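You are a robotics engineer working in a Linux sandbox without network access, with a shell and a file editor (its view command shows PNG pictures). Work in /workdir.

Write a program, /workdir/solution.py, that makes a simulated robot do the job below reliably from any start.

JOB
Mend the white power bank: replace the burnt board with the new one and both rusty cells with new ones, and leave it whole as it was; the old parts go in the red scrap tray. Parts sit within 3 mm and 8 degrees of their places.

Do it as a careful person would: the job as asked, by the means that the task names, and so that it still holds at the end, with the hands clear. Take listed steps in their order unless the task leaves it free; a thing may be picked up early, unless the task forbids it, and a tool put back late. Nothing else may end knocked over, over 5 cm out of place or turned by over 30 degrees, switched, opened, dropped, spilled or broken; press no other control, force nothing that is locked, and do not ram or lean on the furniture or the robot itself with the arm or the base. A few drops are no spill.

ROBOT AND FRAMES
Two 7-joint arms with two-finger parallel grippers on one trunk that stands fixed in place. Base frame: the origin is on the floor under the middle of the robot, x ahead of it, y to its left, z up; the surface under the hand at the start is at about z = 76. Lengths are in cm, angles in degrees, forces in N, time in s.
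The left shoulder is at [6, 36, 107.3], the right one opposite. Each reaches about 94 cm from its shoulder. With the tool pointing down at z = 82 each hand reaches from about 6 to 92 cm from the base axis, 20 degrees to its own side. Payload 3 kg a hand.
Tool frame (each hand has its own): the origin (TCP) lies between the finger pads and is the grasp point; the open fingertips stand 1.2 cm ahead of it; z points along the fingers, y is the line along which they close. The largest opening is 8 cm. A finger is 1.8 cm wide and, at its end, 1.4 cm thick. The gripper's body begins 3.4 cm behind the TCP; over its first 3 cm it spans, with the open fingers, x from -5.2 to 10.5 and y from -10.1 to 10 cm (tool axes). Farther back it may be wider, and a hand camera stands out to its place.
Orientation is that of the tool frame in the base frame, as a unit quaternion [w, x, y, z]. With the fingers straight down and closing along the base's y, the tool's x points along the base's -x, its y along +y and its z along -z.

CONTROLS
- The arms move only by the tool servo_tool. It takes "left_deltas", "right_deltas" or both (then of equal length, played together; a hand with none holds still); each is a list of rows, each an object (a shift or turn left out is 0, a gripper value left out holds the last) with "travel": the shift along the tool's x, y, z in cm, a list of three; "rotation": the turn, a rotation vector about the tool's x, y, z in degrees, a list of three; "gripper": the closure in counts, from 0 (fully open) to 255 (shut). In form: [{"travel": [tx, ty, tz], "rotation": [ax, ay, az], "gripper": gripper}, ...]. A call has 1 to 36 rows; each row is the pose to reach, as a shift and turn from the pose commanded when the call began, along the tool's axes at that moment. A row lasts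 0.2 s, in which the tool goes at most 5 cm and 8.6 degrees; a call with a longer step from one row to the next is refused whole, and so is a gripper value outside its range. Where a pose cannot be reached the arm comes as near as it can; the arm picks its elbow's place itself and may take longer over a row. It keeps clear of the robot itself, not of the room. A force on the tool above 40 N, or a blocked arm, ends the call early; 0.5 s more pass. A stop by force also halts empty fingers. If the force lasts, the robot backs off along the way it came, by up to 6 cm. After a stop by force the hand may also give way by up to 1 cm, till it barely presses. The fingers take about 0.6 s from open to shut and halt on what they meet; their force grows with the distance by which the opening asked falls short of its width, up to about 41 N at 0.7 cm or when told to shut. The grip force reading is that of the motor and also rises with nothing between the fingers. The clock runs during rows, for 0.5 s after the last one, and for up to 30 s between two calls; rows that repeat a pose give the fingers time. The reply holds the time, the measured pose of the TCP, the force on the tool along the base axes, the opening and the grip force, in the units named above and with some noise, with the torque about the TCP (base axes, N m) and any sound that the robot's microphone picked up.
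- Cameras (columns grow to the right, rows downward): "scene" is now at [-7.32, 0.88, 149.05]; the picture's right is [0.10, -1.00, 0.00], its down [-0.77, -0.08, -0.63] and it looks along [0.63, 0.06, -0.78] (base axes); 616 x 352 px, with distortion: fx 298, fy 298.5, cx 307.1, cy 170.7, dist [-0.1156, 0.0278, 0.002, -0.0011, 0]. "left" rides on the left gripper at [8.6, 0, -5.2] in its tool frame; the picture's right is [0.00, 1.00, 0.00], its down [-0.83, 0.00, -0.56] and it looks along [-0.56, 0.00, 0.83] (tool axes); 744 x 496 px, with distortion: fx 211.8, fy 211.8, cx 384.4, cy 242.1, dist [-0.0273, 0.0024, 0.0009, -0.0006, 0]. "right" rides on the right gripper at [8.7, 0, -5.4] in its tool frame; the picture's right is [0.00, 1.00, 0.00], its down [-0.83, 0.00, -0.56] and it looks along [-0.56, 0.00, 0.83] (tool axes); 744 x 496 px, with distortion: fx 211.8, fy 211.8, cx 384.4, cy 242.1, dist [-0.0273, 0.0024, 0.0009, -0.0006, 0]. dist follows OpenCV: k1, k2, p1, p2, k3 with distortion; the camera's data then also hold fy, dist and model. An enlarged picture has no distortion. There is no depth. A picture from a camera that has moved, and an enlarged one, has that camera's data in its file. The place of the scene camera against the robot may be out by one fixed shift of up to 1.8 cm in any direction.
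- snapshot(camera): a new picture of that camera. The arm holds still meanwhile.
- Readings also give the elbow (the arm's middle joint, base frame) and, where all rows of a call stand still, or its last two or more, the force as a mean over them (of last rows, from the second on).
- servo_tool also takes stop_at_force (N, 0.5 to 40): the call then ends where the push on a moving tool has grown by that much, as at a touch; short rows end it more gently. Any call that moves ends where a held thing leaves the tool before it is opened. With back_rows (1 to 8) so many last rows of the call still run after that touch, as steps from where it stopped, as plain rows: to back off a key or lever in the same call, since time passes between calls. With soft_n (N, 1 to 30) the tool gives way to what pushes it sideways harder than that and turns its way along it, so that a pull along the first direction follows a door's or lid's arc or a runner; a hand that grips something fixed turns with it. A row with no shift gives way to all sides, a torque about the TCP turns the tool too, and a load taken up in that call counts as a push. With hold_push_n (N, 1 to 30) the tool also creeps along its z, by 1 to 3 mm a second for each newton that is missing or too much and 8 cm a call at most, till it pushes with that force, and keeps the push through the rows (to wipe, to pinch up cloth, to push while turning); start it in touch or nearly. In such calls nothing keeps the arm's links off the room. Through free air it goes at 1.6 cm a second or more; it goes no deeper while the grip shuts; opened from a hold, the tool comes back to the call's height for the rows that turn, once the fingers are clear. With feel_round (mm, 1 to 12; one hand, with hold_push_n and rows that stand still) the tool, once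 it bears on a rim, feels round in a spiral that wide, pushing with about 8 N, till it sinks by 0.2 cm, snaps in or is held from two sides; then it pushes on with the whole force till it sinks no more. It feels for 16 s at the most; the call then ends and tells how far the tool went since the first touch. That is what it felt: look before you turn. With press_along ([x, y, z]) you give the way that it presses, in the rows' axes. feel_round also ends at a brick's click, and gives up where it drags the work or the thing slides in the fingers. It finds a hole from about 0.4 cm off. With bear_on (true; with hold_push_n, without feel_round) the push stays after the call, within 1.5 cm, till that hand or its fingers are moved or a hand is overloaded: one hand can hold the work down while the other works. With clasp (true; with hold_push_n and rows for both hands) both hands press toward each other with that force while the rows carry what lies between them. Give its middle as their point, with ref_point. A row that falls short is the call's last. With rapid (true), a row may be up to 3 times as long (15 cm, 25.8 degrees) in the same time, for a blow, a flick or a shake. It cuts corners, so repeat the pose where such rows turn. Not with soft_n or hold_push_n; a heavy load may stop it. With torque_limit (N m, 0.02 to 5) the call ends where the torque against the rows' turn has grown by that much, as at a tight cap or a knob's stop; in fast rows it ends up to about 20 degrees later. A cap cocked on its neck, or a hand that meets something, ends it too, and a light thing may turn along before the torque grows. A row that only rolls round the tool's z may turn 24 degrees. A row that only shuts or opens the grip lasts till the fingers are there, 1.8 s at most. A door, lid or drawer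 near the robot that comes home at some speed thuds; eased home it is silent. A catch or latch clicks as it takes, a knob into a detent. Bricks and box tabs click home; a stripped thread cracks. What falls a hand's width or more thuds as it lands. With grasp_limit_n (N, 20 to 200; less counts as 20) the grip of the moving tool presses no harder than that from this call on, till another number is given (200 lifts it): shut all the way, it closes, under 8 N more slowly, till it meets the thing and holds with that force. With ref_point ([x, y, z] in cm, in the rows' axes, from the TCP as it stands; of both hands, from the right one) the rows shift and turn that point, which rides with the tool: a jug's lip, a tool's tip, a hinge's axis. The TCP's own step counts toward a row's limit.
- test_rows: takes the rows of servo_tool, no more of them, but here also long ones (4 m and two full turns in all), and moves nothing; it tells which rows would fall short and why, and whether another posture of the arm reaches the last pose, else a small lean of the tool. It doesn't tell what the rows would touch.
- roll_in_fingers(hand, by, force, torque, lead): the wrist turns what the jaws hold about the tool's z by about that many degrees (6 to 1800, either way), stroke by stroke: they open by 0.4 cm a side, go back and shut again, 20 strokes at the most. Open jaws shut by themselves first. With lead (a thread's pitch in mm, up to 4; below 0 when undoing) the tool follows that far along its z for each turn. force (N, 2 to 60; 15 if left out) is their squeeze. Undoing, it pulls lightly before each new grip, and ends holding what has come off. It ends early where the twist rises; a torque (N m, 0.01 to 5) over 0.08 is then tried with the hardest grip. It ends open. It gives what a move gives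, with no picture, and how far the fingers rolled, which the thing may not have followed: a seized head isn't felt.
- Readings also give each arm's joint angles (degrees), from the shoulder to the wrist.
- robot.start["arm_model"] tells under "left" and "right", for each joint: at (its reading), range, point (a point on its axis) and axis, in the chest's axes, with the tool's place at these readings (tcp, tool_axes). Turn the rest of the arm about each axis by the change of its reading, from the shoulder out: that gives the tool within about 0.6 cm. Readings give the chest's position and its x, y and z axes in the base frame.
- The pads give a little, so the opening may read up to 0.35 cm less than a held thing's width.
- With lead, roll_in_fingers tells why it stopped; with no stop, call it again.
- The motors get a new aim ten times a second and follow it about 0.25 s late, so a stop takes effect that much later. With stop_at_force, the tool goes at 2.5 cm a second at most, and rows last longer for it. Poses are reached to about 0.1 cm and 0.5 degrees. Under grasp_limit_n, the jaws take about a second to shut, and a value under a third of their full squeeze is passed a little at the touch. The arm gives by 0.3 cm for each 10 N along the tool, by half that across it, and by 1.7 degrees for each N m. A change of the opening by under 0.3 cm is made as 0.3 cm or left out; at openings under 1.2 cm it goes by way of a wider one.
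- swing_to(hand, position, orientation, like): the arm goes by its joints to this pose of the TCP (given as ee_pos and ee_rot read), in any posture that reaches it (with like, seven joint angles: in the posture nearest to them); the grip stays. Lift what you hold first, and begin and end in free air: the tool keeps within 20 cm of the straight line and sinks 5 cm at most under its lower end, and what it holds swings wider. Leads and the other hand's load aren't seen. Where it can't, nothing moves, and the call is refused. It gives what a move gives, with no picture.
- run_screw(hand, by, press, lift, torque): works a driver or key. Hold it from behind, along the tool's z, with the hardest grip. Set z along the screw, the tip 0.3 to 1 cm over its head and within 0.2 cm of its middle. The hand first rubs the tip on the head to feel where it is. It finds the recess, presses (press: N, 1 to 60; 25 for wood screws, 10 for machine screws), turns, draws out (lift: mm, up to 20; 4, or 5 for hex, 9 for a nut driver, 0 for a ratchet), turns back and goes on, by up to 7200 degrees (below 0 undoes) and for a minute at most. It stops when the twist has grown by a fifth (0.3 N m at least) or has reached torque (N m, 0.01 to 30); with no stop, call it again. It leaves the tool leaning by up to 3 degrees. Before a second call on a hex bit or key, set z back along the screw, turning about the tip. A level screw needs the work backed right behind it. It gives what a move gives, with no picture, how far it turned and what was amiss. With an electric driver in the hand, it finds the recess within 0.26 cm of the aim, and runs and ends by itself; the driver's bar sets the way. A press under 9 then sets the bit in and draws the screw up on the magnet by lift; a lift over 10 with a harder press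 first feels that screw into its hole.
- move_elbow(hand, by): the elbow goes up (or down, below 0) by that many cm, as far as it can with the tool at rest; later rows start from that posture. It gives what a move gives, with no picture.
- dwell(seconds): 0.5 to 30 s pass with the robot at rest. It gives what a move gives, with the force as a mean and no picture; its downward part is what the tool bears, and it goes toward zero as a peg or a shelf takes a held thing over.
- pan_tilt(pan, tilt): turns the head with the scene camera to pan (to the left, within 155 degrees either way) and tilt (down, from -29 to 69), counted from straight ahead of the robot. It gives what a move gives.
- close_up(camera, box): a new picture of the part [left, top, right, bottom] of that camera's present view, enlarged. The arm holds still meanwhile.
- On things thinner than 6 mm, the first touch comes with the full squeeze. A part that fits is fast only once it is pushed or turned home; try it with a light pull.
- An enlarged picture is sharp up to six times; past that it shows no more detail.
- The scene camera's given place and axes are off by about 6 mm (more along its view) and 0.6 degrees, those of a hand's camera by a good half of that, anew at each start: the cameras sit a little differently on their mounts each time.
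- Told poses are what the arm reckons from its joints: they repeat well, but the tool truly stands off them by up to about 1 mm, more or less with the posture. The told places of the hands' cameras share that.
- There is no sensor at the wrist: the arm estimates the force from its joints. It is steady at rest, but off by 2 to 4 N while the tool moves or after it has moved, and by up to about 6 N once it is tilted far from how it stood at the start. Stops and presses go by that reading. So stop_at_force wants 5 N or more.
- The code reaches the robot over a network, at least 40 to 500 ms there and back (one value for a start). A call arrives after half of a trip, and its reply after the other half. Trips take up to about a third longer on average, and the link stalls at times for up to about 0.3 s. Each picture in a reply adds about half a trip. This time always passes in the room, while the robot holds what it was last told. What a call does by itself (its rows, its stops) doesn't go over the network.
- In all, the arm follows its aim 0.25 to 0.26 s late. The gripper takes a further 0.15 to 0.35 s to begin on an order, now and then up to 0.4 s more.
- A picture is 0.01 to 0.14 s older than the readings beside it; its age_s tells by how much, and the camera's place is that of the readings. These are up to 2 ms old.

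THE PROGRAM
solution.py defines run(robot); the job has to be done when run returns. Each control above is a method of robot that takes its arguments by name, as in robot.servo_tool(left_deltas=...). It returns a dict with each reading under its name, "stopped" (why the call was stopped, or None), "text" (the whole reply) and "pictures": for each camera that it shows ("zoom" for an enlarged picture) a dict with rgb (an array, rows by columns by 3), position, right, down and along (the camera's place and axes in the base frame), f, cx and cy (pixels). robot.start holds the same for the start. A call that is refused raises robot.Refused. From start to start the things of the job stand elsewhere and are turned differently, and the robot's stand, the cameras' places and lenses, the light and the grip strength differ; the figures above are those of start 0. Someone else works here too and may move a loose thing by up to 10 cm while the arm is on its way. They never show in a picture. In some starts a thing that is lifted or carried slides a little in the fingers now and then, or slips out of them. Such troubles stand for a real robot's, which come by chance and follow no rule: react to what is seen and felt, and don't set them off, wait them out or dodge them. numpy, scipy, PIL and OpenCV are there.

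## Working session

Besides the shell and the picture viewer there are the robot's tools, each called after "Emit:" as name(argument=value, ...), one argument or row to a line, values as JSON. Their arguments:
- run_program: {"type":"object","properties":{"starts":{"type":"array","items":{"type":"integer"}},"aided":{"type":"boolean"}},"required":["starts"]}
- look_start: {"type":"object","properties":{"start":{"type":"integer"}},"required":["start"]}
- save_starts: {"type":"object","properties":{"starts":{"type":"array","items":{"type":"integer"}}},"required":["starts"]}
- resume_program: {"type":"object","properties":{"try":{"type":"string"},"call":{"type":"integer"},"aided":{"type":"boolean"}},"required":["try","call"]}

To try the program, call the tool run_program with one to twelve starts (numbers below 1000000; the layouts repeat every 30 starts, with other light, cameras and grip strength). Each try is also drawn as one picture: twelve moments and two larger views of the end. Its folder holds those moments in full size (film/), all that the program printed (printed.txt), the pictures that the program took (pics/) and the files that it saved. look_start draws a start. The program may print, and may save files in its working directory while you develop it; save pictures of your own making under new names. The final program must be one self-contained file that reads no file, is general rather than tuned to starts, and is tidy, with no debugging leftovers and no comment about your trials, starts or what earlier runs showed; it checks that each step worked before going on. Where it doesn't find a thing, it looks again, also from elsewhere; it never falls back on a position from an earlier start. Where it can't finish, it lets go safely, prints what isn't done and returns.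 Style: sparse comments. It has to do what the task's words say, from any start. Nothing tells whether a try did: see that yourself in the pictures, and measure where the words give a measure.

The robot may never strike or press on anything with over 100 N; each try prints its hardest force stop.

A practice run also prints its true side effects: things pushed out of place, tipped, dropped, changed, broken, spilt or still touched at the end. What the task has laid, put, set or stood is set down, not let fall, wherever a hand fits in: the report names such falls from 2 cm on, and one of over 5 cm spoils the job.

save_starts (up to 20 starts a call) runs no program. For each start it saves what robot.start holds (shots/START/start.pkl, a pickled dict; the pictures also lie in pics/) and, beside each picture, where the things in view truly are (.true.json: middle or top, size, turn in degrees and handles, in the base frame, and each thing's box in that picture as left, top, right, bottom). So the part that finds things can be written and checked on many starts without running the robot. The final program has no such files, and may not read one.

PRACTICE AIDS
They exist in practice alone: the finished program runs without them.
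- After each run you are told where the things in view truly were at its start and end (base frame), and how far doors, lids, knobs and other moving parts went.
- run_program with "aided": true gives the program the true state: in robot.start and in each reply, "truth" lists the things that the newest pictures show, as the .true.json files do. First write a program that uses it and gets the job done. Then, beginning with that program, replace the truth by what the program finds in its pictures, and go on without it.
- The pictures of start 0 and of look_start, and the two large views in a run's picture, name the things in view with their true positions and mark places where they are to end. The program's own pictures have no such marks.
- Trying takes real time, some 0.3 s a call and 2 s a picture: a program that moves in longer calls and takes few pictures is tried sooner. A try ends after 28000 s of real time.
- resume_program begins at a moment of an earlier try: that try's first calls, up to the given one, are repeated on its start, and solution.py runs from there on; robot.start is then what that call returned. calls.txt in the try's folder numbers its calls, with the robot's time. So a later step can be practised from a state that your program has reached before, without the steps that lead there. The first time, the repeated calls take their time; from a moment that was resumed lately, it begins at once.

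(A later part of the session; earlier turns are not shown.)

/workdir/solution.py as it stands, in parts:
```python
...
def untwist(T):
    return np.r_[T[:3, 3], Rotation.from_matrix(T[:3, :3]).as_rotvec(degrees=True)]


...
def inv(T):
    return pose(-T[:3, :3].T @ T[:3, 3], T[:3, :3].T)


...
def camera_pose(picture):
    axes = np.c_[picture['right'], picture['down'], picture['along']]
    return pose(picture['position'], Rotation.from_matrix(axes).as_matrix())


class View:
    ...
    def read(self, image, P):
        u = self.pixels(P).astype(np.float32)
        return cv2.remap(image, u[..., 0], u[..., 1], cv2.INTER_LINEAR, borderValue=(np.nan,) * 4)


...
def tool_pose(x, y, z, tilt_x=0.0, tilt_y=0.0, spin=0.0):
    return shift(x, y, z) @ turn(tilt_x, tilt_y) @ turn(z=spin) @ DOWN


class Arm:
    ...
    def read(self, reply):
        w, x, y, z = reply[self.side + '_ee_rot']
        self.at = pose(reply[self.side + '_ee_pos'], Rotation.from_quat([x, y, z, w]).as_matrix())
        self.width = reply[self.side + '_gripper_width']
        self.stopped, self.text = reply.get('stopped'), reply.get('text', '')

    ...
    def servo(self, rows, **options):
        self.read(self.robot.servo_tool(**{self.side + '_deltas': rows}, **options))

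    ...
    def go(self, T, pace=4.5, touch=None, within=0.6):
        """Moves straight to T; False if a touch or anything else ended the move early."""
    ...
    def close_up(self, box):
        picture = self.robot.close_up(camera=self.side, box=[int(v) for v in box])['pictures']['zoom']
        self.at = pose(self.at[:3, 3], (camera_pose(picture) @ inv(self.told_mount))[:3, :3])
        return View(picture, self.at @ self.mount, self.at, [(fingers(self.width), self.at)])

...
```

Emit:
run_program(
  starts=[10,16,24,18,7,29],
  aided=true,
)

```text
start 10: the program ran to its end; ended at 53 s after 50 calls; force stops 0; side effects: none; picture: runs/013_start10/film.png
truly, at the start (base frame, cm): green cell middle [59.7, -11.6, 79.2], turned 15.0 degrees; green cell middle [40.4, -12.6, 79.2], turned -56.0 degrees; new board middle [62.5, -21.8, 76.6], turned -98.0 degrees; white outer shell middle [50.0, 1.0, 83.5], turned -90.0 degrees; burnt board middle [50.0, 1.0, 86.4], turned -90.0 degrees; scrap top [50.0, 19.5, 76.4], turned -90.0 degrees; alcohol dish middle [69.0, -23.0, 84.4], slid to -0.0 (shut 0.0, open 0.7); alcohol dispenser middle [69.0, -23.0, 79.7], turned 90.0 degrees; new parts stand middle [49.6, -17.5, 76.7], turned -90.0 degrees; glue tin lid middle [69.0, -13.0, 77.7], turned 90.0 degrees; warming plate key middle [68.6, 20.2, 79.3], slid to -0.0 (shut 0.0, open 0.2); warming plate dial middle [68.0, 25.8, 79.1], turned to -90.0 degrees (shut -90.0, open 90.0); tool pot middle [69.5, -3.8, 80.9], turned 90.0 degrees; tin of ultraviolet glue middle [69.0, -13.0, 77.0], turned 90.0 degrees; red scrap tray middle [50.0, 19.5, 77.2], turned -90.0 degrees; screen cleaner spray trigger middle [83.6, -2.5, 94.0], turned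 to -0.0 degrees (shut 0.0, open 20.0)
truly, at the end (base frame, cm): green cell middle [59.7, -11.6, 79.2], turned 15.0 degrees; green cell middle [40.4, -12.6, 79.2], turned -56.0 degrees; new board middle [62.5, -21.8, 76.6], turned -98.0 degrees; white outer shell middle [50.0, 1.0, 83.5], turned -90.0 degrees; burnt board middle [50.0, 1.0, 86.4], turned -90.0 degrees; scrap top [50.0, 19.5, 76.4], turned -90.0 degrees; blue bench vice middle [50.9, 1.0, 78.0], turned -90.0 degrees; tool pot middle [69.5, -3.8, 80.9], turned 90.0 degrees; new parts stand middle [49.6, -17.5, 76.7], turned -90.0 degrees; cell charger key middle [70.2, 4.7, 78.6], slid to -0.0 (shut 0.0, open 0.2); red scrap tray middle [50.0, 19.5, 77.2], turned -90.0 degrees; glue tin lid middle [69.0, -13.0, 77.7], turned 90.0 degrees; tin of ultraviolet glue middle [69.0, -13.0, 77.0], turned 90.0 degrees; warming plate key middle [68.6, 20.2, 79.3], slid to -0.0 (shut 0.0, open 0.2); cell charger middle [75.3, 8.0, 77.4], turned -90.0 degrees; screen cleaner spray middle [80.5, -2.5, 87.2], turned -180.0 degrees
truly, parts that move: alcohol dish slides from 0 (shut) to 7 (open) mm: -0 at the start, -0 to -0 on the way, -0 at the end; warming plate key slides from 0 (shut) to 2 (open) mm: -0 at the start, -0 to -0 on the way, -0 at the end; warming plate dial turns from -90 (shut) to 90 (open) degrees: -90 at the start, -90 to -90 on the way, -90 at the end; screen cleaner spray trigger turns from 0 (shut) to 20 (open) degrees: -0 at the start, -0 to -0 on the way, -0 at the end; ultraviolet lamp box key slides from 0 (shut) to 2 (open) mm: -0 at the start, -0 to -0 on the way, -0 at the end; ultraviolet box lid turns from 0 (shut) to 100 (open) degrees: -0 at the start, -0 to -0 on the way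, -0 at the end; cell charger key slides from 0 (shut) to 2 (open) mm: -0 at the start, -0 to -0 on the way, -0 at the end
1.310732573315208 [50.344  0.974 76.   ] 1.8337101936340332
left True [-0.389 -0.552 -0.065 -0.152 -0.027 -0.163] 13.308094263076782
right True [ 0.323 -0.001  0.011 -0.042 -0.116  0.268] 24.611727476119995
right [ 0.084 -0.044  0.02   0.007 -0.     0.035]
right [-0.066  0.066 -0.01   0.001  0.016 -0.019]
right [ 0.004 -0.024 -0.04  -0.002  0.016 -0.007]
right [ 0.024 -0.004  0.09   0.027  0.029 -0.02 ]
right [ 0.004 -0.034 -0.09  -0.014  0.003 -0.027]
right [ 0.014  0.006  0.04   0.01   0.033 -0.008]
left [ 0.044  0.076 -0.06   0.02   0.005 -0.009]
left [ 0.034 -0.024  0.01  -0.022 -0.005  0.003]
left [-0.076 -0.024  0.02  -0.019 -0.008 -0.036]
left [ 0.034 -0.004  0.03  -0.038 -0.014  0.014]
left [ 0.034  0.066 -0.02  -0.001 -0.008 -0.005]
left [-0.026 -0.044  0.06   0.019  0.016  0.   ]
True 0.22000741958618164
left hand would fall short: row 2 (row 2: the arm is stretched; short by 25.4 cm and 32.0 degrees; no clear posture reaches the last pose from here) 0.6218512058258057
left hand would fall short: row 4, 5, 6, 7 (row 4: joint 2, 7 at its end (1 is at the shoulder); short by 0.8 cm and 35.0 degrees; another posture of the arm reaches the last pose) 2.2839598655700684
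[-0.004 -0.024 -0.02   0.081  0.081  0.   ]
(0, 0, 0) [ 0.026 -0.014 -0.03   0.081 -0.081 -0.324]
(0, 0, 0) [ 0.026 -0.014 -0.03   0.081 -0.081  0.162]
(0.05, 0, 0) [-0.084  0.016  0.08  -0.405 -0.081  0.162]
(0.05, 0.03, 0) [-0.034  0.036 -0.06   0.081 -0.081  0.162]
(0.03, 0.03, 0) [ 0.056 -0.034 -0.01  -0.     0.162 -0.081]
(0, 0, 0.03) [-0.024 -0.014  0.02  -0.     0.162 -0.081]
(0.1, -0.1, 0) [-0.004 -0.024 -0.02   0.081 -0.243 -0.081]
(0, 0, -3) [ 0.006  0.026  0.02  -0.162  0.324  0.324]
79.61617708206177

start 16: the program ran to its end; ended at 56 s after 50 calls; force stops 0; side effects: none; picture: runs/013_start16/film.png
truly, at the start (base frame, cm): green cell middle [73.8, 9.0, 79.2], turned 163.0 degrees; green cell middle [48.1, 3.4, 79.2], turned -87.0 degrees; new board middle [58.3, -10.3, 77.4], turned -17.0 degrees; white outer shell middle [60.0, 6.0, 83.5], turned -90.0 degrees; burnt board middle [60.0, 6.0, 86.4], turned -90.0 degrees; scrap top [60.0, 24.5, 76.4], turned -90.0 degrees; red scrap tray middle [60.0, 24.5, 77.2], turned -90.0 degrees; blue bench vice middle [60.9, 6.0, 78.0], turned -90.0 degrees; new parts stand middle [61.6, -15.3, 76.7], turned -113.0 degrees; warming plate dial middle [78.0, 30.8, 79.1], turned to -90.0 degrees (shut -90.0, open 90.0); warming plate key middle [78.6, 25.2, 79.3], slid to -0.0 (shut 0.0, open 0.2); alcohol dish middle [79.0, -18.0, 84.4], slid to -0.0 (shut 0.0, open 0.7); warming plate middle [85.3, 33.0, 79.7], turned -90.0 degrees; ultraviolet lamp box key middle [78.7, 53.0, 77.9], slid to -0.0 (shut 0.0, open 0.2); glue tin lid middle [79.0, -8.0, 77.7], turned 90.0 degrees; tool pot middle [79.5, 1.2, 80.9], turned 90.0 degrees
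truly, at the end (base frame, cm): green cell middle [73.8, 9.0, 79.2], turned 163.0 degrees; green cell middle [48.1, 3.4, 79.2], turned -87.0 degrees; new board middle [58.3, -10.3, 77.4], turned -17.0 degrees; white outer shell middle [60.0, 6.0, 83.5], turned -90.0 degrees; burnt board middle [60.0, 6.0, 86.4], turned -90.0 degrees; scrap top [60.0, 24.5, 76.4], turned -90.0 degrees; blue bench vice middle [60.9, 6.0, 78.0], turned -90.0 degrees; tool pot middle [79.5, 1.2, 80.9], turned 90.0 degrees; cell charger key middle [80.2, 9.7, 78.6], slid to -0.0 (shut 0.0, open 0.2); red scrap tray middle [60.0, 24.5, 77.2], turned -90.0 degrees; new parts stand middle [61.6, -15.3, 76.7], turned -113.0 degrees; glue tin lid middle [79.0, -8.0, 77.7], turned 90.0 degrees; tin of ultraviolet glue middle [79.0, -8.0, 77.0], turned 90.0 degrees; warming plate key middle [78.6, 25.2, 79.3], slid to -0.0 (shut 0.0, open 0.2); cell charger middle [85.3, 13.0, 77.4], turned -90.0 degrees; screen cleaner spray middle [90.5, 2.5, 87.2], turned -180.0 degrees
truly, parts that move: warming plate dial turns from -90 (shut) to 90 (open) degrees: -90 at the start, -90 to -90 on the way, -90 at the end; warming plate key slides from 0 (shut) to 2 (open) mm: -0 at the start, -0 to -0 on the way, -0 at the end; alcohol dish slides from 0 (shut) to 7 (open) mm: -0 at the start, -0 to -0 on the way, -0 at the end; ultraviolet lamp box key slides from 0 (shut) to 2 (open) mm: -0 at the start, -0 to -0 on the way, -0 at the end; cell charger key slides from 0 (shut) to 2 (open) mm: -0 at the start, -0 to -0 on the way, -0 at the end
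1.1905090188814536 [60.527  6.043 76.   ] 1.36753511428833
left True [-0.325 -0.155  0.453  0.147  0.314 -0.141] 12.52621603012085
right True [-0.174  0.061  0.402 -0.055 -0.265 -0.099] 23.508601903915405
right [-0.003 -0.063  0.01  -0.005 -0.017  0.027]
right [ 0.017  0.047 -0.06  -0.02  -0.005  0.015]
right [ 0.017 -0.013  0.1   -0.015 -0.002  0.024]
right [ 0.007 -0.003 -0.02  -0.005  0.003  0.001]
right [-0.013  0.007  0.    -0.012  0.01   0.002]
right [-0.033 -0.003 -0.08  -0.011 -0.025 -0.013]
left [ 0.067 -0.073  0.1   -0.191  0.098  0.218]
left [ 0.017 -0.013  0.01   0.166  0.005  0.059]
left [-0.003  0.047 -0.02   0.053  0.033 -0.022]
left [-0.033 -0.023  0.01   0.051  0.057 -0.027]
left [ 0.027  0.027 -0.05  -0.182  0.078 -0.023]
left [ 0.027  0.017  0.06  -0.199  0.098 -0.018]
True 0.3707766532897949
left hand would fall short: row 2 (row 2: the arm is stretched; short by 28.2 cm and 36.0 degrees; no clear posture reaches the last pose from here) 0.7492270469665527
left hand would fall short: row 4, 5, 6, 7 (row 4: joint 2, 7 at its end (1 is at the shoulder); short by 0.7 cm and 30.0 degrees; another posture of the arm reaches the last pose) 2.3052000999450684
[-0.053  0.043 -0.08   0.081  0.081  0.   ]
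(0, 0, 0) [-0.033  0.053  0.04  -0.     0.    -0.162]
(0, 0, 0) [-0.033 -0.027 -0.03   0.    -0.324  0.162]
(0.05, 0, 0) [ 0.087  0.043 -0.02  -0.324  0.162  0.162]
(0.05, 0.03, 0) [-0.073 -0.037  0.01  -0.     0.    -0.162]
(0.03, 0.03, 0) [ 0.037 -0.057  0.    -0.     0.    -0.162]
(0, 0, 0.03) [0.037 0.073 0.02  0.    0.    0.324]
(0.1, -0.1, 0) [-0.033  0.003 -0.03  -0.     0.    -0.162]
(0, 0, -3) [-0.033 -0.017  0.01  -0.     0.    -0.162]
81.45146560668945

start 24: the program ran to its end; ended at 57 s after 50 calls; force stops 0; side effects: none; picture: runs/013_start24/film.png
truly, at the start (base frame, cm): green cell middle [35.2, -19.9, 76.9], turned 90.0 degrees; green cell middle [58.7, -22.8, 79.2], turned -23.0 degrees; new board middle [41.1, -30.6, 77.6], turned 137.0 degrees; white outer shell middle [50.0, -4.0, 83.5], turned -90.0 degrees; burnt board middle [50.0, -4.0, 86.4], turned -90.0 degrees; scrap top [50.0, 14.5, 76.4], turned -90.0 degrees; new parts stand middle [44.1, -25.9, 76.7], turned -92.0 degrees; alcohol dish middle [69.0, -28.0, 84.4], slid to -0.0 (shut 0.0, open 0.7); blue bench vice middle [50.9, -4.0, 78.0], turned -90.0 degrees; alcohol dispenser middle [69.0, -28.0, 79.7], turned 90.0 degrees; glue tin lid middle [69.0, -18.0, 77.7], turned 90.0 degrees; warming plate dial middle [68.0, 20.8, 79.1], turned to -90.0 degrees (shut -90.0, open 90.0); warming plate key middle [68.6, 15.2, 79.3], slid to -0.0 (shut 0.0, open 0.2); tool pot middle [69.5, -8.8, 80.9], turned 90.0 degrees; tin of ultraviolet glue middle [69.0, -18.0, 77.0], turned 90.0 degrees; red scrap tray middle [50.0, 14.5, 77.2], turned -90.0 degrees
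truly, at the end (base frame, cm): green cell middle [35.2, -19.9, 76.9], turned 90.0 degrees; green cell middle [58.7, -22.8, 79.2], turned -23.0 degrees; new board middle [41.1, -30.6, 77.6], turned 137.0 degrees; white outer shell middle [50.0, -4.0, 83.5], turned -90.0 degrees; burnt board middle [50.0, -4.0, 86.4], turned -90.0 degrees; scrap top [50.0, 14.5, 76.4], turned -90.0 degrees; blue bench vice middle [50.9, -4.0, 78.0], turned -90.0 degrees; tool pot middle [69.5, -8.8, 80.9], turned 90.0 degrees; cell charger key middle [70.2, -0.3, 78.6], slid to -0.0 (shut 0.0, open 0.2); red scrap tray middle [50.0, 14.5, 77.2], turned -90.0 degrees; new parts stand middle [44.1, -25.9, 76.7], turned -92.0 degrees; glue tin lid middle [69.0, -18.0, 77.7], turned 90.0 degrees; tin of ultraviolet glue middle [69.0, -18.0, 77.0], turned 90.0 degrees; warming plate key middle [68.6, 15.2, 79.3], slid to -0.0 (shut 0.0, open 0.2); screen cleaner spray middle [80.5, -7.5, 87.2], turned -180.0 degrees; cell charger middle [75.3, 3.0, 77.4], turned -90.0 degrees
truly, parts that move: alcohol dish slides from 0 (shut) to 7 (open) mm: -0 at the start, -0 to -0 on the way, -0 at the end; warming plate dial turns from -90 (shut) to 90 (open) degrees: -90 at the start, -90 to -90 on the way, -90 at the end; warming plate key slides from 0 (shut) to 2 (open) mm: -0 at the start, -0 to -0 on the way, -0 at the end; screen cleaner spray trigger turns from 0 (shut) to 20 (open) degrees: -0 at the start, -0 to -0 on the way, -0 at the end; cell charger key slides from 0 (shut) to 2 (open) mm: -0 at the start, -0 to -0 on the way, -0 at the end; ultraviolet lamp box key slides from 0 (shut) to 2 (open) mm: -0 at the start, -0 to -0 on the way, -0 at the end; ultraviolet box lid turns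 from 0 (shut) to 100 (open) degrees: -0 at the start, -0 to -0 on the way, -0 at the end
1.2423726147937555 [50.249 -4.768 76.   ] 1.337928295135498
left True [ 0.155 -0.276  0.468  0.035 -0.054 -0.187] 12.548352241516113
right True [0.323 0.069 0.014 0.071 0.104 0.04 ] 24.884519815444946
right [ 0.039 -0.042 -0.02   0.005  0.017  0.004]
right [-0.001  0.038  0.    -0.029  0.009  0.013]
right [ 0.029  0.008  0.02  -0.008  0.025 -0.013]
right [-0.101 -0.042  0.01  -0.008 -0.008 -0.013]
right [ 0.069 -0.012  0.03  -0.013  0.005  0.008]
right [-0.051  0.008 -0.02  -0.001  0.017 -0.01 ]
left [-0.131 -0.022  0.05  -0.177 -0.025 -0.089]
left [ 0.049  0.018  0.01  -0.193  0.008 -0.094]
left [ 0.029 -0.022  0.04   0.121  0.065 -0.119]
left [-0.061  0.048 -0.07   0.034  0.137  0.346]
left [ 0.069 -0.032  0.01  -0.069  0.065 -0.079]
left [-0.011 -0.012  0.05  -0.082  0.07  -0.109]
True 0.2625589370727539
left hand would fall short: row 2 (row 2: the arm is stretched; short by 25.2 cm and 34.0 degrees; no clear posture reaches the last pose from here) 0.7492389678955078
left hand would fall short: row 4, 5, 6, 7 (row 4: joint 2, 7 at its end (1 is at the shoulder); short by 0.9 cm and 43.0 degrees; another posture of the arm reaches the last pose) 1.7451224327087402
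[-0.002  0.021 -0.08   0.     0.     0.   ]
(0, 0, 0) [-0.012  0.041 -0.08   0.    -0.162 -0.162]
(0, 0, 0) [-0.012 -0.069  0.05  -0.081 -0.243  0.324]
(0.05, 0, 0) [ 0.008  0.031  0.04  -0.081  0.243 -0.162]
(0.05, 0.03, 0) [-0.002 -0.009  0.    -0.081 -0.243 -0.162]
(0.03, 0.03, 0) [-0.012  0.001  0.    -0.081  0.243  0.324]
(0, 0, 0.03) [-0.002  0.051 -0.07  -0.081 -0.243 -0.162]
(0.1, -0.1, 0) [-0.012 -0.049  0.04   0.405  0.405 -0.162]
(0, 0, -3) [ 0.018 -0.019 -0.04  -0.081 -0.243  0.324]
81.04539895057678

start 18: the program ran to its end; ended at 61 s after 50 calls; force stops 0; side effects: none; picture: runs/013_start18/film.png
truly, at the start (base frame, cm): green cell middle [37.7, -9.7, 79.2], turned 145.0 degrees; green cell middle [42.2, -11.7, 76.9], turned 92.0 degrees; new board middle [61.8, -7.5, 76.6], turned 107.0 degrees; white outer shell middle [50.0, 11.0, 83.5], turned -90.0 degrees; burnt board middle [50.0, 11.0, 86.4], turned -90.0 degrees; scrap top [50.0, 29.5, 76.4], turned -90.0 degrees; alcohol dish middle [69.0, -13.0, 84.4], slid to -0.0 (shut 0.0, open 0.7); alcohol dispenser middle [69.0, -13.0, 79.7], turned 90.0 degrees; glue tin lid middle [69.0, -3.0, 77.7], turned 90.0 degrees; tin of ultraviolet glue middle [69.0, -3.0, 77.0], turned 90.0 degrees; glue brush middle [77.0, -7.1, 76.6], turned 96.0 degrees; red scrap tray middle [50.0, 29.5, 77.2], turned -90.0 degrees; new parts stand middle [50.0, -4.6, 76.7], turned -90.0 degrees; screen cleaner spray trigger middle [83.6, 7.5, 94.0], turned to -0.0 degrees (shut 0.0, open 20.0); tool pot middle [69.5, 6.2, 80.9], turned 90.0 degrees; screen cleaner spray middle [80.5, 7.5, 87.2], turned -180.0 degrees
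truly, at the end (base frame, cm): green cell middle [37.7, -9.7, 79.2], turned 145.0 degrees; green cell middle [42.2, -11.7, 76.9], turned 92.0 degrees; new board middle [61.8, -7.5, 76.6], turned 107.0 degrees; white outer shell middle [50.0, 11.0, 83.5], turned -90.0 degrees; burnt board middle [50.0, 11.0, 86.4], turned -90.0 degrees; scrap top [50.0, 29.5, 76.4], turned -90.0 degrees; blue bench vice middle [50.9, 11.0, 78.0], turned -90.0 degrees; new parts stand middle [50.0, -4.6, 76.7], turned -90.0 degrees; tool pot middle [69.5, 6.2, 80.9], turned 90.0 degrees; cell charger key middle [70.2, 14.7, 78.6], slid to -0.0 (shut 0.0, open 0.2); red scrap tray middle [50.0, 29.5, 77.2], turned -90.0 degrees; glue tin lid middle [69.0, -3.0, 77.7], turned 90.0 degrees; tin of ultraviolet glue middle [69.0, -3.0, 77.0], turned 90.0 degrees; warming plate key middle [68.6, 30.2, 79.3], slid to -0.0 (shut 0.0, open 0.2); cell charger middle [75.3, 18.0, 77.4], turned -90.0 degrees; screen cleaner spray middle [80.5, 7.5, 87.2], turned -180.0 degrees
truly, parts that move: alcohol dish slides from 0 (shut) to 7 (open) mm: -0 at the start, -0 to -0 on the way, -0 at the end; screen cleaner spray trigger turns from 0 (shut) to 20 (open) degrees: -0 at the start, -0 to -0 on the way, -0 at the end; warming plate dial turns from -90 (shut) to 90 (open) degrees: -90 at the start, -90 to -90 on the way, -90 at the end; ultraviolet lamp box key slides from 0 (shut) to 2 (open) mm: -0 at the start, -0 to -0 on the way, -0 at the end; warming plate key slides from 0 (shut) to 2 (open) mm: -0 at the start, -0 to -0 on the way, -0 at the end; cell charger key slides from 0 (shut) to 2 (open) mm: -0 at the start, -0 to -0 on the way, -0 at the end; flex cable end turns from -100 (shut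) to 100 (open) degrees: -0 at the start, -0 to -0 on the way, -0 at the end; ultraviolet box lid turns from 0 (shut) to 100 (open) degrees: -0 at the start, -0 to -0 on the way, -0 at the end
1.2765728247386436 [50.53  10.861 76.   ] 1.9585137367248535
left True [ 0.118 -0.703  0.022  0.159  0.058  0.087] 13.492099046707153
right True [-0.041 -0.271  0.338  0.386 -0.039 -0.257] 24.204155921936035
right [-0.    -0.011 -0.02  -0.05   0.013 -0.093]
right [-0.02   0.059  0.02  -0.058 -0.    -0.118]
right [-0.06  -0.031 -0.03  -0.018  0.067  0.026]
right [-0.06  -0.051 -0.03   0.088 -0.019  0.094]
right [ 0.11  -0.011  0.03   0.125 -0.037  0.085]
right [-0.     0.059  0.01  -0.033 -0.094 -0.088]
left [ 0.07  -0.001  0.07  -0.28  -0.07   0.22 ]
left [-0.09   0.009  0.01  -0.041 -0.113 -0.4  ]
left [ 0.08  -0.011  0.01  -0.029 -0.094  0.049]
left [-0.03  -0.011  0.     0.014  0.388  0.071]
left [ 0.02   0.039  0.     0.003 -0.124  0.077]
left [ 0.01  -0.031  0.02  -0.015 -0.118  0.093]
True 0.3941013813018799
left hand would fall short: row 2 (row 2: the arm is stretched; short by 26.0 cm and 30.0 degrees; no clear posture reaches the last pose from here) 0.69746994972229
left hand would fall short: row 4, 5, 6, 7 (row 4: joint 2, 7 at its end (1 is at the shoulder); short by 0.6 cm and 23.0 degrees; another posture of the arm reaches the last pose) 2.715566396713257
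[ 0.029  0.02  -0.01   0.324  0.162  0.   ]
(0, 0, 0) [ 0.029  0.01  -0.01  -0.324 -0.324 -0.081]
(0, 0, 0) [-0.061  0.     0.01   0.243  0.243 -0.081]
(0.05, 0, 0) [ 0.019  0.     0.    -0.081 -0.081  0.162]
(0.05, 0.03, 0) [-0.021  0.     0.    -0.081 -0.081  0.162]
(0.03, 0.03, 0) [-0.021  0.02   0.    -0.081 -0.081 -0.324]
(0, 0, 0.03) [-0.001 -0.04   0.02  -0.     0.486  0.162]
(0.1, -0.1, 0) [ 0.009 -0.03  -0.01  -0.081 -0.081  0.162]
(0, 0, -3) [-0.011  0.07   0.     0.405 -0.243 -0.324]
84.6314799785614

start 7: the program ran to its end; ended at 51 s after 50 calls; force stops 0; side effects: none; picture: runs/013_start7/film.png
truly, at the start (base frame, cm): green cell middle [73.0, -12.0, 79.2], turned -125.0 degrees; green cell middle [75.6, 3.2, 79.2], turned -127.0 degrees; new board middle [55.9, 2.7, 76.6], turned 93.0 degrees; white outer shell middle [65.0, 6.0, 83.5], turned -90.0 degrees; burnt board middle [65.0, 6.0, 86.4], turned -90.0 degrees; scrap top [65.0, 24.5, 76.4], turned -90.0 degrees; new parts stand middle [64.6, -12.5, 76.7], turned -90.0 degrees; alcohol dish middle [84.0, -18.0, 84.4], slid to -0.0 (shut 0.0, open 0.7); red scrap tray middle [65.0, 24.5, 77.2], turned -90.0 degrees; alcohol dispenser middle [84.0, -18.0, 79.7], turned 90.0 degrees; glue tin lid middle [84.0, -8.0, 77.7], turned 90.0 degrees; blue bench vice middle [65.9, 6.0, 78.0], turned -90.0 degrees; tin of ultraviolet glue middle [84.0, -8.0, 77.0], turned 90.0 degrees; tool pot middle [84.5, 1.2, 80.9], turned 90.0 degrees; warming plate dial middle [83.0, 30.8, 79.1], turned to -90.0 degrees (shut -90.0, open 90.0); warming plate key middle [83.6, 25.2, 79.3], slid to -0.0 (shut 0.0, open 0.2)
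truly, at the end (base frame, cm): green cell middle [73.0, -12.0, 79.2], turned -125.0 degrees; green cell middle [75.6, 3.2, 79.2], turned -127.0 degrees; new board middle [55.9, 2.7, 76.6], turned 93.0 degrees; white outer shell middle [65.0, 6.0, 83.5], turned -90.0 degrees; burnt board middle [65.0, 6.0, 86.4], turned -90.0 degrees; scrap top [65.0, 24.5, 76.4], turned -90.0 degrees; blue bench vice middle [65.9, 6.0, 78.0], turned -90.0 degrees; red scrap tray middle [65.0, 24.5, 77.2], turned -90.0 degrees; tool pot middle [84.5, 1.2, 80.9], turned 90.0 degrees; cell charger key middle [85.2, 9.7, 78.6], slid to -0.0 (shut 0.0, open 0.2); new parts stand middle [64.6, -12.5, 76.7], turned -90.0 degrees; glue tin lid middle [84.0, -8.0, 77.7], turned 90.0 degrees; warming plate key middle [83.6, 25.2, 79.3], slid to -0.0 (shut 0.0, open 0.2); tin of ultraviolet glue middle [84.0, -8.0, 77.0], turned 90.0 degrees; cell charger middle [90.3, 13.0, 77.4], turned -90.0 degrees; screen cleaner spray middle [95.5, 2.5, 87.2], turned -180.0 degrees
truly, parts that move: alcohol dish slides from 0 (shut) to 7 (open) mm: -0 at the start, -0 to -0 on the way, -0 at the end; warming plate dial turns from -90 (shut) to 90 (open) degrees: -90 at the start, -90 to -90 on the way, -90 at the end; warming plate key slides from 0 (shut) to 2 (open) mm: -0 at the start, -0 to -0 on the way, -0 at the end; cell charger key slides from 0 (shut) to 2 (open) mm: -0 at the start, -0 to -0 on the way, -0 at the end; screen cleaner spray trigger turns from 0 (shut) to 20 (open) degrees: -0 at the start, -0 to -0 on the way, -0 at the end; ultraviolet lamp box key slides from 0 (shut) to 2 (open) mm: -0 at the start, -0 to -0 on the way, -0 at the end
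1.0278449747607938 [64.442  7.579 76.   ] 2.0186681747436523
left True [-0.119  0.044 -0.088 -0.229 -0.11   0.082] 12.605598211288452
right True [-0.117  0.287  0.183 -0.262  0.276  0.128] 22.617470741271973
right [ 0.022 -0.009 -0.01  -0.133  0.024  0.217]
right [ 0.042 -0.009  0.01   0.269 -0.077 -0.208]
right [ 0.002 -0.009  0.05  -0.216  0.078 -0.143]
right [ 0.002 -0.029  0.03  -0.159 -0.091  0.31 ]
right [-0.008 -0.029 -0.1    0.18   0.202  0.005]
right [-0.048  0.041 -0.02   0.003 -0.322 -0.162]
left [-0.088  0.031  0.06  -0.013 -0.094  0.123]
left [ 0.042  0.001 -0.06   0.007  0.33  -0.037]
left [-0.118 -0.009  0.06   0.02  -0.14  -0.176]
left [ 0.042  0.041  0.03   0.027 -0.115 -0.147]
left [-0.008 -0.039 -0.05   0.012 -0.123 -0.139]
left [-0.028  0.041  0.01  -0.051  0.397  0.394]
True 0.26282382011413574
left hand would fall short: row 2 (row 2: the arm is stretched; short by 29.9 cm and 39.0 degrees; no clear posture reaches the last pose from here) 0.6357419490814209
left hand would fall short: row 4, 5, 6, 7 (row 4: joint 7 at its end (1 is at the shoulder); short by 0.4 cm and 30.0 degrees; another posture of the arm reaches the last pose) 2.0340309143066406
[ 0.011  0.148  0.05  -0.     0.324 -0.162]
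(0, 0, 0) [ 0.011  0.018 -0.02  -0.162 -0.324 -0.162]
(0, 0, 0) [-0.019 -0.102  0.     0.     0.162  0.324]
(0.05, 0, 0) [ 0.011 -0.012 -0.04  -0.081 -0.243 -0.162]
(0.05, 0.03, 0) [-0.029 -0.012 -0.04  -0.     0.162 -0.162]
(0.03, 0.03, 0) [-0.029  0.028  0.08   0.     0.162  0.324]
(0, 0, 0.03) [ 0.061  0.058 -0.01  -0.162 -0.324 -0.162]
(0.1, -0.1, 0) [-0.049 -0.012  0.02   0.567  0.081 -0.162]
(0, 0, -3) [-0.009 -0.012  0.01   0.     0.162  0.324]
78.64513182640076

start 29: the program ran to its end; ended at 74 s after 50 calls; force stops 0; side effects: none; picture: runs/013_start29/film.png
truly, at the start (base frame, cm): green cell middle [54.6, 1.2, 76.9], turned -149.0 degrees; green cell middle [70.5, -9.0, 79.2], turned 53.0 degrees; new board middle [49.2, -1.6, 76.6], turned 125.0 degrees; white outer shell middle [60.0, 11.0, 83.5], turned -90.0 degrees; burnt board middle [60.0, 11.0, 86.4], turned -90.0 degrees; scrap top [60.0, 29.5, 76.4], turned -90.0 degrees; alcohol dish middle [79.0, -13.0, 84.4], slid to -0.0 (shut 0.0, open 0.7); red scrap tray middle [60.0, 29.5, 77.2], turned -90.0 degrees; new parts stand middle [60.9, -9.6, 76.7], turned -92.0 degrees; alcohol dispenser middle [79.0, -13.0, 79.7], turned 90.0 degrees; glue tin lid middle [79.0, -3.0, 77.7], turned 90.0 degrees; warming plate dial middle [78.0, 35.8, 79.1], turned to -90.0 degrees (shut -90.0, open 90.0); tin of ultraviolet glue middle [79.0, -3.0, 77.0], turned 90.0 degrees; warming plate key middle [78.6, 30.2, 79.3], slid to -0.0 (shut 0.0, open 0.2); tool pot middle [79.5, 6.2, 80.9], turned 90.0 degrees; blue bench vice middle [60.9, 11.0, 78.0], turned -90.0 degrees
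truly, at the end (base frame, cm): green cell middle [54.6, 1.2, 76.9], turned -149.0 degrees; green cell middle [70.5, -9.0, 79.2], turned 53.0 degrees; new board middle [49.2, -1.6, 76.6], turned 125.0 degrees; white outer shell middle [60.0, 11.0, 83.5], turned -90.0 degrees; burnt board middle [60.0, 11.0, 86.4], turned -90.0 degrees; scrap top [60.0, 29.5, 76.4], turned -90.0 degrees; blue bench vice middle [60.9, 11.0, 78.0], turned -90.0 degrees; tool pot middle [79.5, 6.2, 80.9], turned 90.0 degrees; red scrap tray middle [60.0, 29.5, 77.2], turned -90.0 degrees; cell charger key middle [80.2, 14.7, 78.6], slid to -0.0 (shut 0.0, open 0.2); new parts stand middle [60.9, -9.6, 76.7], turned -92.0 degrees; glue tin lid middle [79.0, -3.0, 77.7], turned 90.0 degrees; tin of ultraviolet glue middle [79.0, -3.0, 77.0], turned 90.0 degrees; warming plate key middle [78.6, 30.2, 79.3], slid to -0.0 (shut 0.0, open 0.2); cell charger middle [85.3, 18.0, 77.4], turned -90.0 degrees; screen cleaner spray middle [90.5, 7.5, 87.2], turned -180.0 degrees
truly, parts that move: alcohol dish slides from 0 (shut) to 7 (open) mm: -0 at the start, -0 to -0 on the way, -0 at the end; warming plate dial turns from -90 (shut) to 90 (open) degrees: -90 at the start, -90 to -90 on the way, -90 at the end; warming plate key slides from 0 (shut) to 2 (open) mm: -0 at the start, -0 to -0 on the way, -0 at the end; screen cleaner spray trigger turns from 0 (shut) to 20 (open) degrees: -0 at the start, -0 to -0 on the way, -0 at the end; cell charger key slides from 0 (shut) to 2 (open) mm: -0 at the start, -0 to -0 on the way, -0 at the end; ultraviolet lamp box key slides from 0 (shut) to 2 (open) mm: -0 at the start, -0 to -0 on the way, -0 at the end
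1.1972773685068305 [60.441 11.337 76.   ] 2.140228748321533
left True [-0.313 -0.144  0.502 -0.019 -0.078 -0.164] 15.798305034637451
right True [-0.326  0.076 -0.504  0.121 -0.027  0.081] 28.114211320877075
right [-0.009  0.003 -0.02  -0.004 -0.     0.004]
right [0.031 0.043 0.07  0.01  0.009 0.031]
right [ 0.021 -0.017 -0.09  -0.008 -0.008  0.012]
right [-0.069 -0.057  0.09   0.011 -0.013 -0.013]
right [ 0.031  0.053 -0.05   0.009  0.008  0.011]
right [ 0.011 -0.037  0.04   0.014 -0.    -0.003]
left [-0.059  0.013  0.09   0.029  0.076 -0.18 ]
left [ 0.131  0.063  0.04  -0.375  0.127  0.277]
left [-0.079 -0.047  0.01   0.151  0.051 -0.189]
left [ 0.021  0.053  0.     0.012 -0.18   0.201]
left [ 0.051 -0.047 -0.07   0.14   0.294 -0.216]
left [-0.019  0.023 -0.06  -0.268 -0.203 -0.051]
True 0.9596736431121826
left hand would fall short: row 2 (row 2: the arm is stretched; short by 28.4 cm and 34.0 degrees; no clear posture reaches the last pose from here) 0.9107799530029297
left hand would fall short: row 4, 5, 6, 7 (row 4: joint 7 at its end (1 is at the shoulder); short by 0.4 cm and 25.0 degrees; another posture of the arm reaches the last pose) 1.750601053237915
[-0.057  0.019  0.03   0.405  0.081  0.324]
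(0, 0, 0) [ 0.063 -0.071 -0.01  -0.162  0.     0.162]
(0, 0, 0) [-0.037  0.029  0.01  -0.162  0.    -0.324]
(0.05, 0, 0) [-0.037 -0.021  0.    -0.162  0.     0.162]
(0.05, 0.03, 0) [ 0.043 -0.011  0.     0.162  0.    -0.162]
(0.03, 0.03, 0) [ 0.043  0.009  0.     0.162  0.    -0.162]
(0, 0, 0.03) [-0.027  0.039 -0.04  -0.162  0.     0.162]
(0.1, -0.1, 0) [-0.037 -0.061  0.03  -0.162  0.     0.162]
(0, 0, -3) [ 0.013  0.019  0.     0.324 -0.162 -0.324]
95.19725346565247
```

```bash
cd /workdir; ls runs
```

```text
002_start1
004_start0
005_start0
006_start0
007_start0
008_start0
009_start0
010_start0
011_start0
012_start0
013_start10
013_start16
013_start18
013_start24
013_start29
013_start7
```

```bash
cd /workdir; cat > dev/e9.py <<'EOF'
np.set_printoptions(precision=3,suppress=True,linewidth=200)
def run(robot):
    f=open('log.txt','w')
    a=Arm(robot,'left'); T=tool_pose(55,12,100,0,0,-90); a.go(T)
    def P(tag): print(tag,untwist(inv(T)@a.at),file=f)
    def pic():
        p=robot.close_up(camera='left',box=[300,200,420,280])['pictures']['zoom']; print('   pic',untwist(inv(T)@camera_pose(p)@inv(a.told_mount)),file=f)
    def cmd(t=(0,0,0),r=(0,0,0),n=2): a.servo([{'travel':list(t),'rotation':list(r)}]*n); P(f'{t} {r}')
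    P('go')
    for i in range(5): a.read(robot.dwell(seconds=0.5)); P('dwell')
    for i in range(4): pic()
    for i in range(4): cmd()
    for i in range(12): cmd((0.02,0,0))
    for i in range(6): cmd((-0.04,0,0))
    for i in range(10): cmd(r=(0,0.1,0))
    pic()
    for i in range(5): cmd(r=(0,-0.2,0))
    for i in range(5): cmd((0,0,2)); cmd((0,0,-2))
    for i in range(4): cmd((0,0,0.3))
    pic()
    for i in range(3): cmd((0.03,0,0.5))
    for i in range(3): cmd((0,0,0.3),(0,0.1,0))
    pic(); pic()
    f.close()
EOF
cat dev/p[1-4]_*.py dev/e9.py > solution.py
```

```text
(no output)
```

Emit:
run_program(
  starts=[0],
  aided=true,
)

```text
start 0: the program ran to its end; ended at 92 s after 71 calls; force stops 0; side effects: none; picture: runs/014_start0/film.png
truly, at the start (base frame, cm): green cell middle [43.5, 3.8, 79.2], turned 163.0 degrees; green cell middle [43.0, -9.4, 79.2], turned -148.0 degrees; new board middle [63.1, -18.5, 78.0], turned 95.0 degrees; white outer shell middle [55.0, 6.0, 83.5], turned -90.0 degrees; burnt board middle [55.0, 6.0, 86.4], turned -90.0 degrees; scrap top [55.0, 24.5, 76.4], turned -90.0 degrees; alcohol dish middle [74.0, -18.0, 84.4], slid to -0.0 (shut 0.0, open 0.7); alcohol dispenser middle [74.0, -18.0, 79.7], turned 90.0 degrees; warming plate dial middle [73.0, 30.8, 79.1], turned to -90.0 degrees (shut -90.0, open 90.0); new parts stand middle [59.8, -13.0, 76.7], turned -96.0 degrees; warming plate key middle [73.6, 25.2, 79.3], slid to -0.0 (shut 0.0, open 0.2); red scrap tray middle [55.0, 24.5, 77.2], turned -90.0 degrees; glue tin lid middle [74.0, -8.0, 77.7], turned 90.0 degrees; tin of ultraviolet glue middle [74.0, -8.0, 77.0], turned 90.0 degrees; warming plate middle [80.3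, 33.0, 79.7], turned -90.0 degrees; tool pot middle [74.5, 1.2, 80.9], turned 90.0 degrees
truly, at the end (base frame, cm): green cell middle [43.5, 3.8, 79.2], turned 163.0 degrees; green cell middle [43.0, -9.4, 79.2], turned -148.0 degrees; new board middle [63.1, -18.5, 78.0], turned 95.0 degrees; white outer shell middle [55.0, 6.0, 83.5], turned -90.0 degrees; burnt board middle [55.0, 6.0, 86.4], turned -90.0 degrees; scrap top [55.0, 24.5, 76.4], turned -90.0 degrees; blue bench vice middle [55.9, 6.0, 78.0], turned -90.0 degrees; alcohol dish middle [74.0, -18.0, 84.4], slid to -0.0 (shut 0.0, open 0.7); red scrap tray middle [55.0, 24.5, 77.2], turned -90.0 degrees; cell charger key middle [75.2, 9.7, 78.6], slid to -0.0 (shut 0.0, open 0.2); alcohol dispenser middle [74.0, -18.0, 79.7], turned 90.0 degrees; tool pot middle [74.5, 1.2, 80.9], turned 90.0 degrees; warming plate key middle [73.6, 25.2, 79.3], slid to -0.0 (shut 0.0, open 0.2); new parts stand middle [59.8, -13.0, 76.7], turned -96.0 degrees; glue tin lid middle [74.0, -8.0, 77.7], turned 90.0 degrees; warming plate dial middle [73.0, 30.8, 79.1], turned to -90.0 degrees (shut -90.0, open 90.0)
truly, parts that move: alcohol dish slides from 0 (shut) to 7 (open) mm: -0 at the start, -0 to -0 on the way, -0 at the end; warming plate dial turns from -90 (shut) to 90 (open) degrees: -90 at the start, -90 to -90 on the way, -90 at the end; warming plate key slides from 0 (shut) to 2 (open) mm: -0 at the start, -0 to -0 on the way, -0 at the end; cell charger key slides from 0 (shut) to 2 (open) mm: -0 at the start, -0 to -0 on the way, -0 at the end
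```

```bash
cd /workdir; cat runs/014_start0/log.txt
```

```text
go [-0.05   0.01  -0.02   0.    -0.162  0.162]
dwell [-0.03  -0.03   0.     0.    -0.162  0.   ]
dwell [-0.03  -0.03   0.    -0.081 -0.081  0.   ]
dwell [-0.03  -0.03   0.    -0.081 -0.081  0.   ]
dwell [-0.03  -0.03   0.     0.    -0.162  0.   ]
dwell [-0.03  -0.03   0.     0.    -0.162  0.   ]
   pic [ 0.072  0.076  0.007 -0.078 -0.087 -0.06 ]
   pic [ 0.072  0.076  0.007 -0.078 -0.087 -0.06 ]
   pic [ 0.072  0.076  0.007 -0.077 -0.087 -0.062]
   pic [ 0.072  0.076  0.007 -0.076 -0.087 -0.058]
(0, 0, 0) (0, 0, 0) [-0.03  -0.03   0.     0.    -0.162  0.   ]
(0, 0, 0) (0, 0, 0) [-0.03  -0.03   0.    -0.081 -0.081  0.   ]
(0, 0, 0) (0, 0, 0) [-0.03  -0.03   0.     0.    -0.162  0.   ]
(0, 0, 0) (0, 0, 0) [-0.03  -0.03   0.    -0.081 -0.081  0.   ]
(0.02, 0, 0) (0, 0, 0) [-0.03  -0.03   0.    -0.081 -0.081  0.   ]
(0.02, 0, 0) (0, 0, 0) [-0.03  -0.03   0.    -0.081 -0.081  0.   ]
(0.02, 0, 0) (0, 0, 0) [ 0.07  -0.04  -0.02  -0.081 -0.081  0.   ]
(0.02, 0, 0) (0, 0, 0) [ 0.07  -0.05  -0.01   0.    -0.162  0.   ]
(0.02, 0, 0) (0, 0, 0) [ 0.07  -0.05  -0.01   0.    -0.162  0.   ]
(0.02, 0, 0) (0, 0, 0) [ 0.07  -0.05  -0.02   0.    -0.162  0.   ]
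(0.02, 0, 0) (0, 0, 0) [ 0.07  -0.05  -0.01   0.    -0.162  0.   ]
(0.02, 0, 0) (0, 0, 0) [ 0.15  -0.03  -0.01  -0.081 -0.081  0.   ]
(0.02, 0, 0) (0, 0, 0) [ 0.15  -0.04  -0.01   0.    -0.162  0.   ]
(0.02, 0, 0) (0, 0, 0) [ 0.15  -0.04  -0.02  -0.081 -0.081  0.   ]
(0.02, 0, 0) (0, 0, 0) [ 0.15  -0.04  -0.02   0.    -0.162  0.   ]
(0.02, 0, 0) (0, 0, 0) [ 0.15  -0.04  -0.02   0.    -0.162  0.   ]
(-0.04, 0, 0) (0, 0, 0) [ 0.15  -0.04  -0.02   0.    -0.162  0.   ]
(-0.04, 0, 0) (0, 0, 0) [ 0.15  -0.04  -0.01   0.    -0.162  0.   ]
(-0.04, 0, 0) (0, 0, 0) [ 0.06  -0.05   0.01   0.    -0.162  0.   ]
(-0.04, 0, 0) (0, 0, 0) [ 0.07  -0.05   0.01   0.    -0.162  0.   ]
(-0.04, 0, 0) (0, 0, 0) [ 0.06  -0.05   0.01   0.    -0.162  0.   ]
(-0.04, 0, 0) (0, 0, 0) [-0.05  -0.04  -0.01   0.    -0.162  0.   ]
(0, 0, 0) (0, 0.1, 0) [-0.05  -0.04  -0.01  -0.081 -0.081  0.   ]
(0, 0, 0) (0, 0.1, 0) [-0.06  -0.03  -0.01  -0.     0.324  0.   ]
(0, 0, 0) (0, 0.1, 0) [-0.05  -0.04  -0.01  -0.     0.324  0.   ]
(0, 0, 0) (0, 0.1, 0) [-0.05  -0.04  -0.01  -0.     0.324  0.   ]
(0, 0, 0) (0, 0.1, 0) [-0.05  -0.04  -0.01  -0.     0.324  0.   ]
(0, 0, 0) (0, 0.1, 0) [-0.05  -0.04  -0.01  -0.     0.324  0.   ]
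(0, 0, 0) (0, 0.1, 0) [-0.07  -0.04  -0.01  -0.     0.81  -0.162]
(0, 0, 0) (0, 0.1, 0) [-0.06  -0.03  -0.01   0.081  0.891  0.   ]
(0, 0, 0) (0, 0.1, 0) [-0.06  -0.03  -0.01   0.081  0.891  0.   ]
(0, 0, 0) (0, 0.1, 0) [-0.06  -0.03  -0.01   0.081  0.891  0.   ]
   pic [ 0.056  0.058  0.017  0.007  0.928 -0.062]
(0, 0, 0) (0, -0.2, 0) [-0.06  -0.03  -0.01   0.081  0.891  0.   ]
(0, 0, 0) (0, -0.2, 0) [-0.06  -0.03  -0.01   0.081  0.891  0.   ]
(0, 0, 0) (0, -0.2, 0) [-0.05  -0.03  -0.01   0.081  0.405 -0.162]
(0, 0, 0) (0, -0.2, 0) [-0.05  -0.03  -0.01   0.081  0.405 -0.162]
(0, 0, 0) (0, -0.2, 0) [-0.04  -0.03  -0.01  -0.081 -0.081 -0.081]
(0, 0, 2) (0, 0, 0) [-0.01  -0.01   2.03  -0.081 -0.081  0.   ]
(0, 0, -2) (0, 0, 0) [-0.01  -0.04   0.04  -0.081 -0.081 -0.081]
(0, 0, 2) (0, 0, 0) [-0.03  -0.01   1.98  -0.081 -0.081 -0.081]
(0, 0, -2) (0, 0, 0) [ 0.    -0.03   0.04  -0.081 -0.081 -0.081]
(0, 0, 2) (0, 0, 0) [-0.04   0.01   2.01  -0.081 -0.081 -0.081]
(0, 0, -2) (0, 0, 0) [-0.01  -0.02  -0.01  -0.081 -0.081 -0.081]
(0, 0, 2) (0, 0, 0) [-0.03   0.01   1.98  -0.081 -0.081 -0.081]
(0, 0, -2) (0, 0, 0) [-0.01  -0.01  -0.02  -0.081 -0.081 -0.081]
(0, 0, 2) (0, 0, 0) [-0.03   0.02   2.04  -0.081 -0.081 -0.081]
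(0, 0, -2) (0, 0, 0) [ 0.    -0.01  -0.02  -0.081 -0.081 -0.081]
(0, 0, 0.3) (0, 0, 0) [ 0.    -0.01   0.28  -0.081 -0.081 -0.081]
(0, 0, 0.3) (0, 0, 0) [-0.02  -0.01   0.61  -0.081 -0.081 -0.081]
(0, 0, 0.3) (0, 0, 0) [-0.01  -0.01   0.92  -0.081 -0.081 -0.081]
(0, 0, 0.3) (0, 0, 0) [ 0.    -0.01   1.22   0.    -0.162 -0.081]
   pic [ 0.074  0.116  1.221 -0.094 -0.062 -0.049]
(0.03, 0, 0.5) (0, 0, 0) [-0.02  -0.01   1.7   -0.081 -0.081 -0.081]
(0.03, 0, 0.5) (0, 0, 0) [ 0.11   0.01   2.24  -0.081 -0.081 -0.081]
(0.03, 0, 0.5) (0, 0, 0) [ 0.08   0.     2.73  -0.081 -0.081 -0.081]
(0, 0, 0.3) (0, 0.1, 0) [ 0.07   0.01   3.    -0.081 -0.081 -0.081]
(0, 0, 0.3) (0, 0.1, 0) [ 0.06   0.04   3.3   -0.081  0.405 -0.162]
(0, 0, 0.3) (0, 0.1, 0) [ 0.06   0.04   3.61  -0.081  0.243 -0.081]
   pic [ 0.157  0.125  3.63  -0.074  0.404 -0.054]
   pic [ 0.157  0.125  3.63  -0.078  0.404 -0.053]
```

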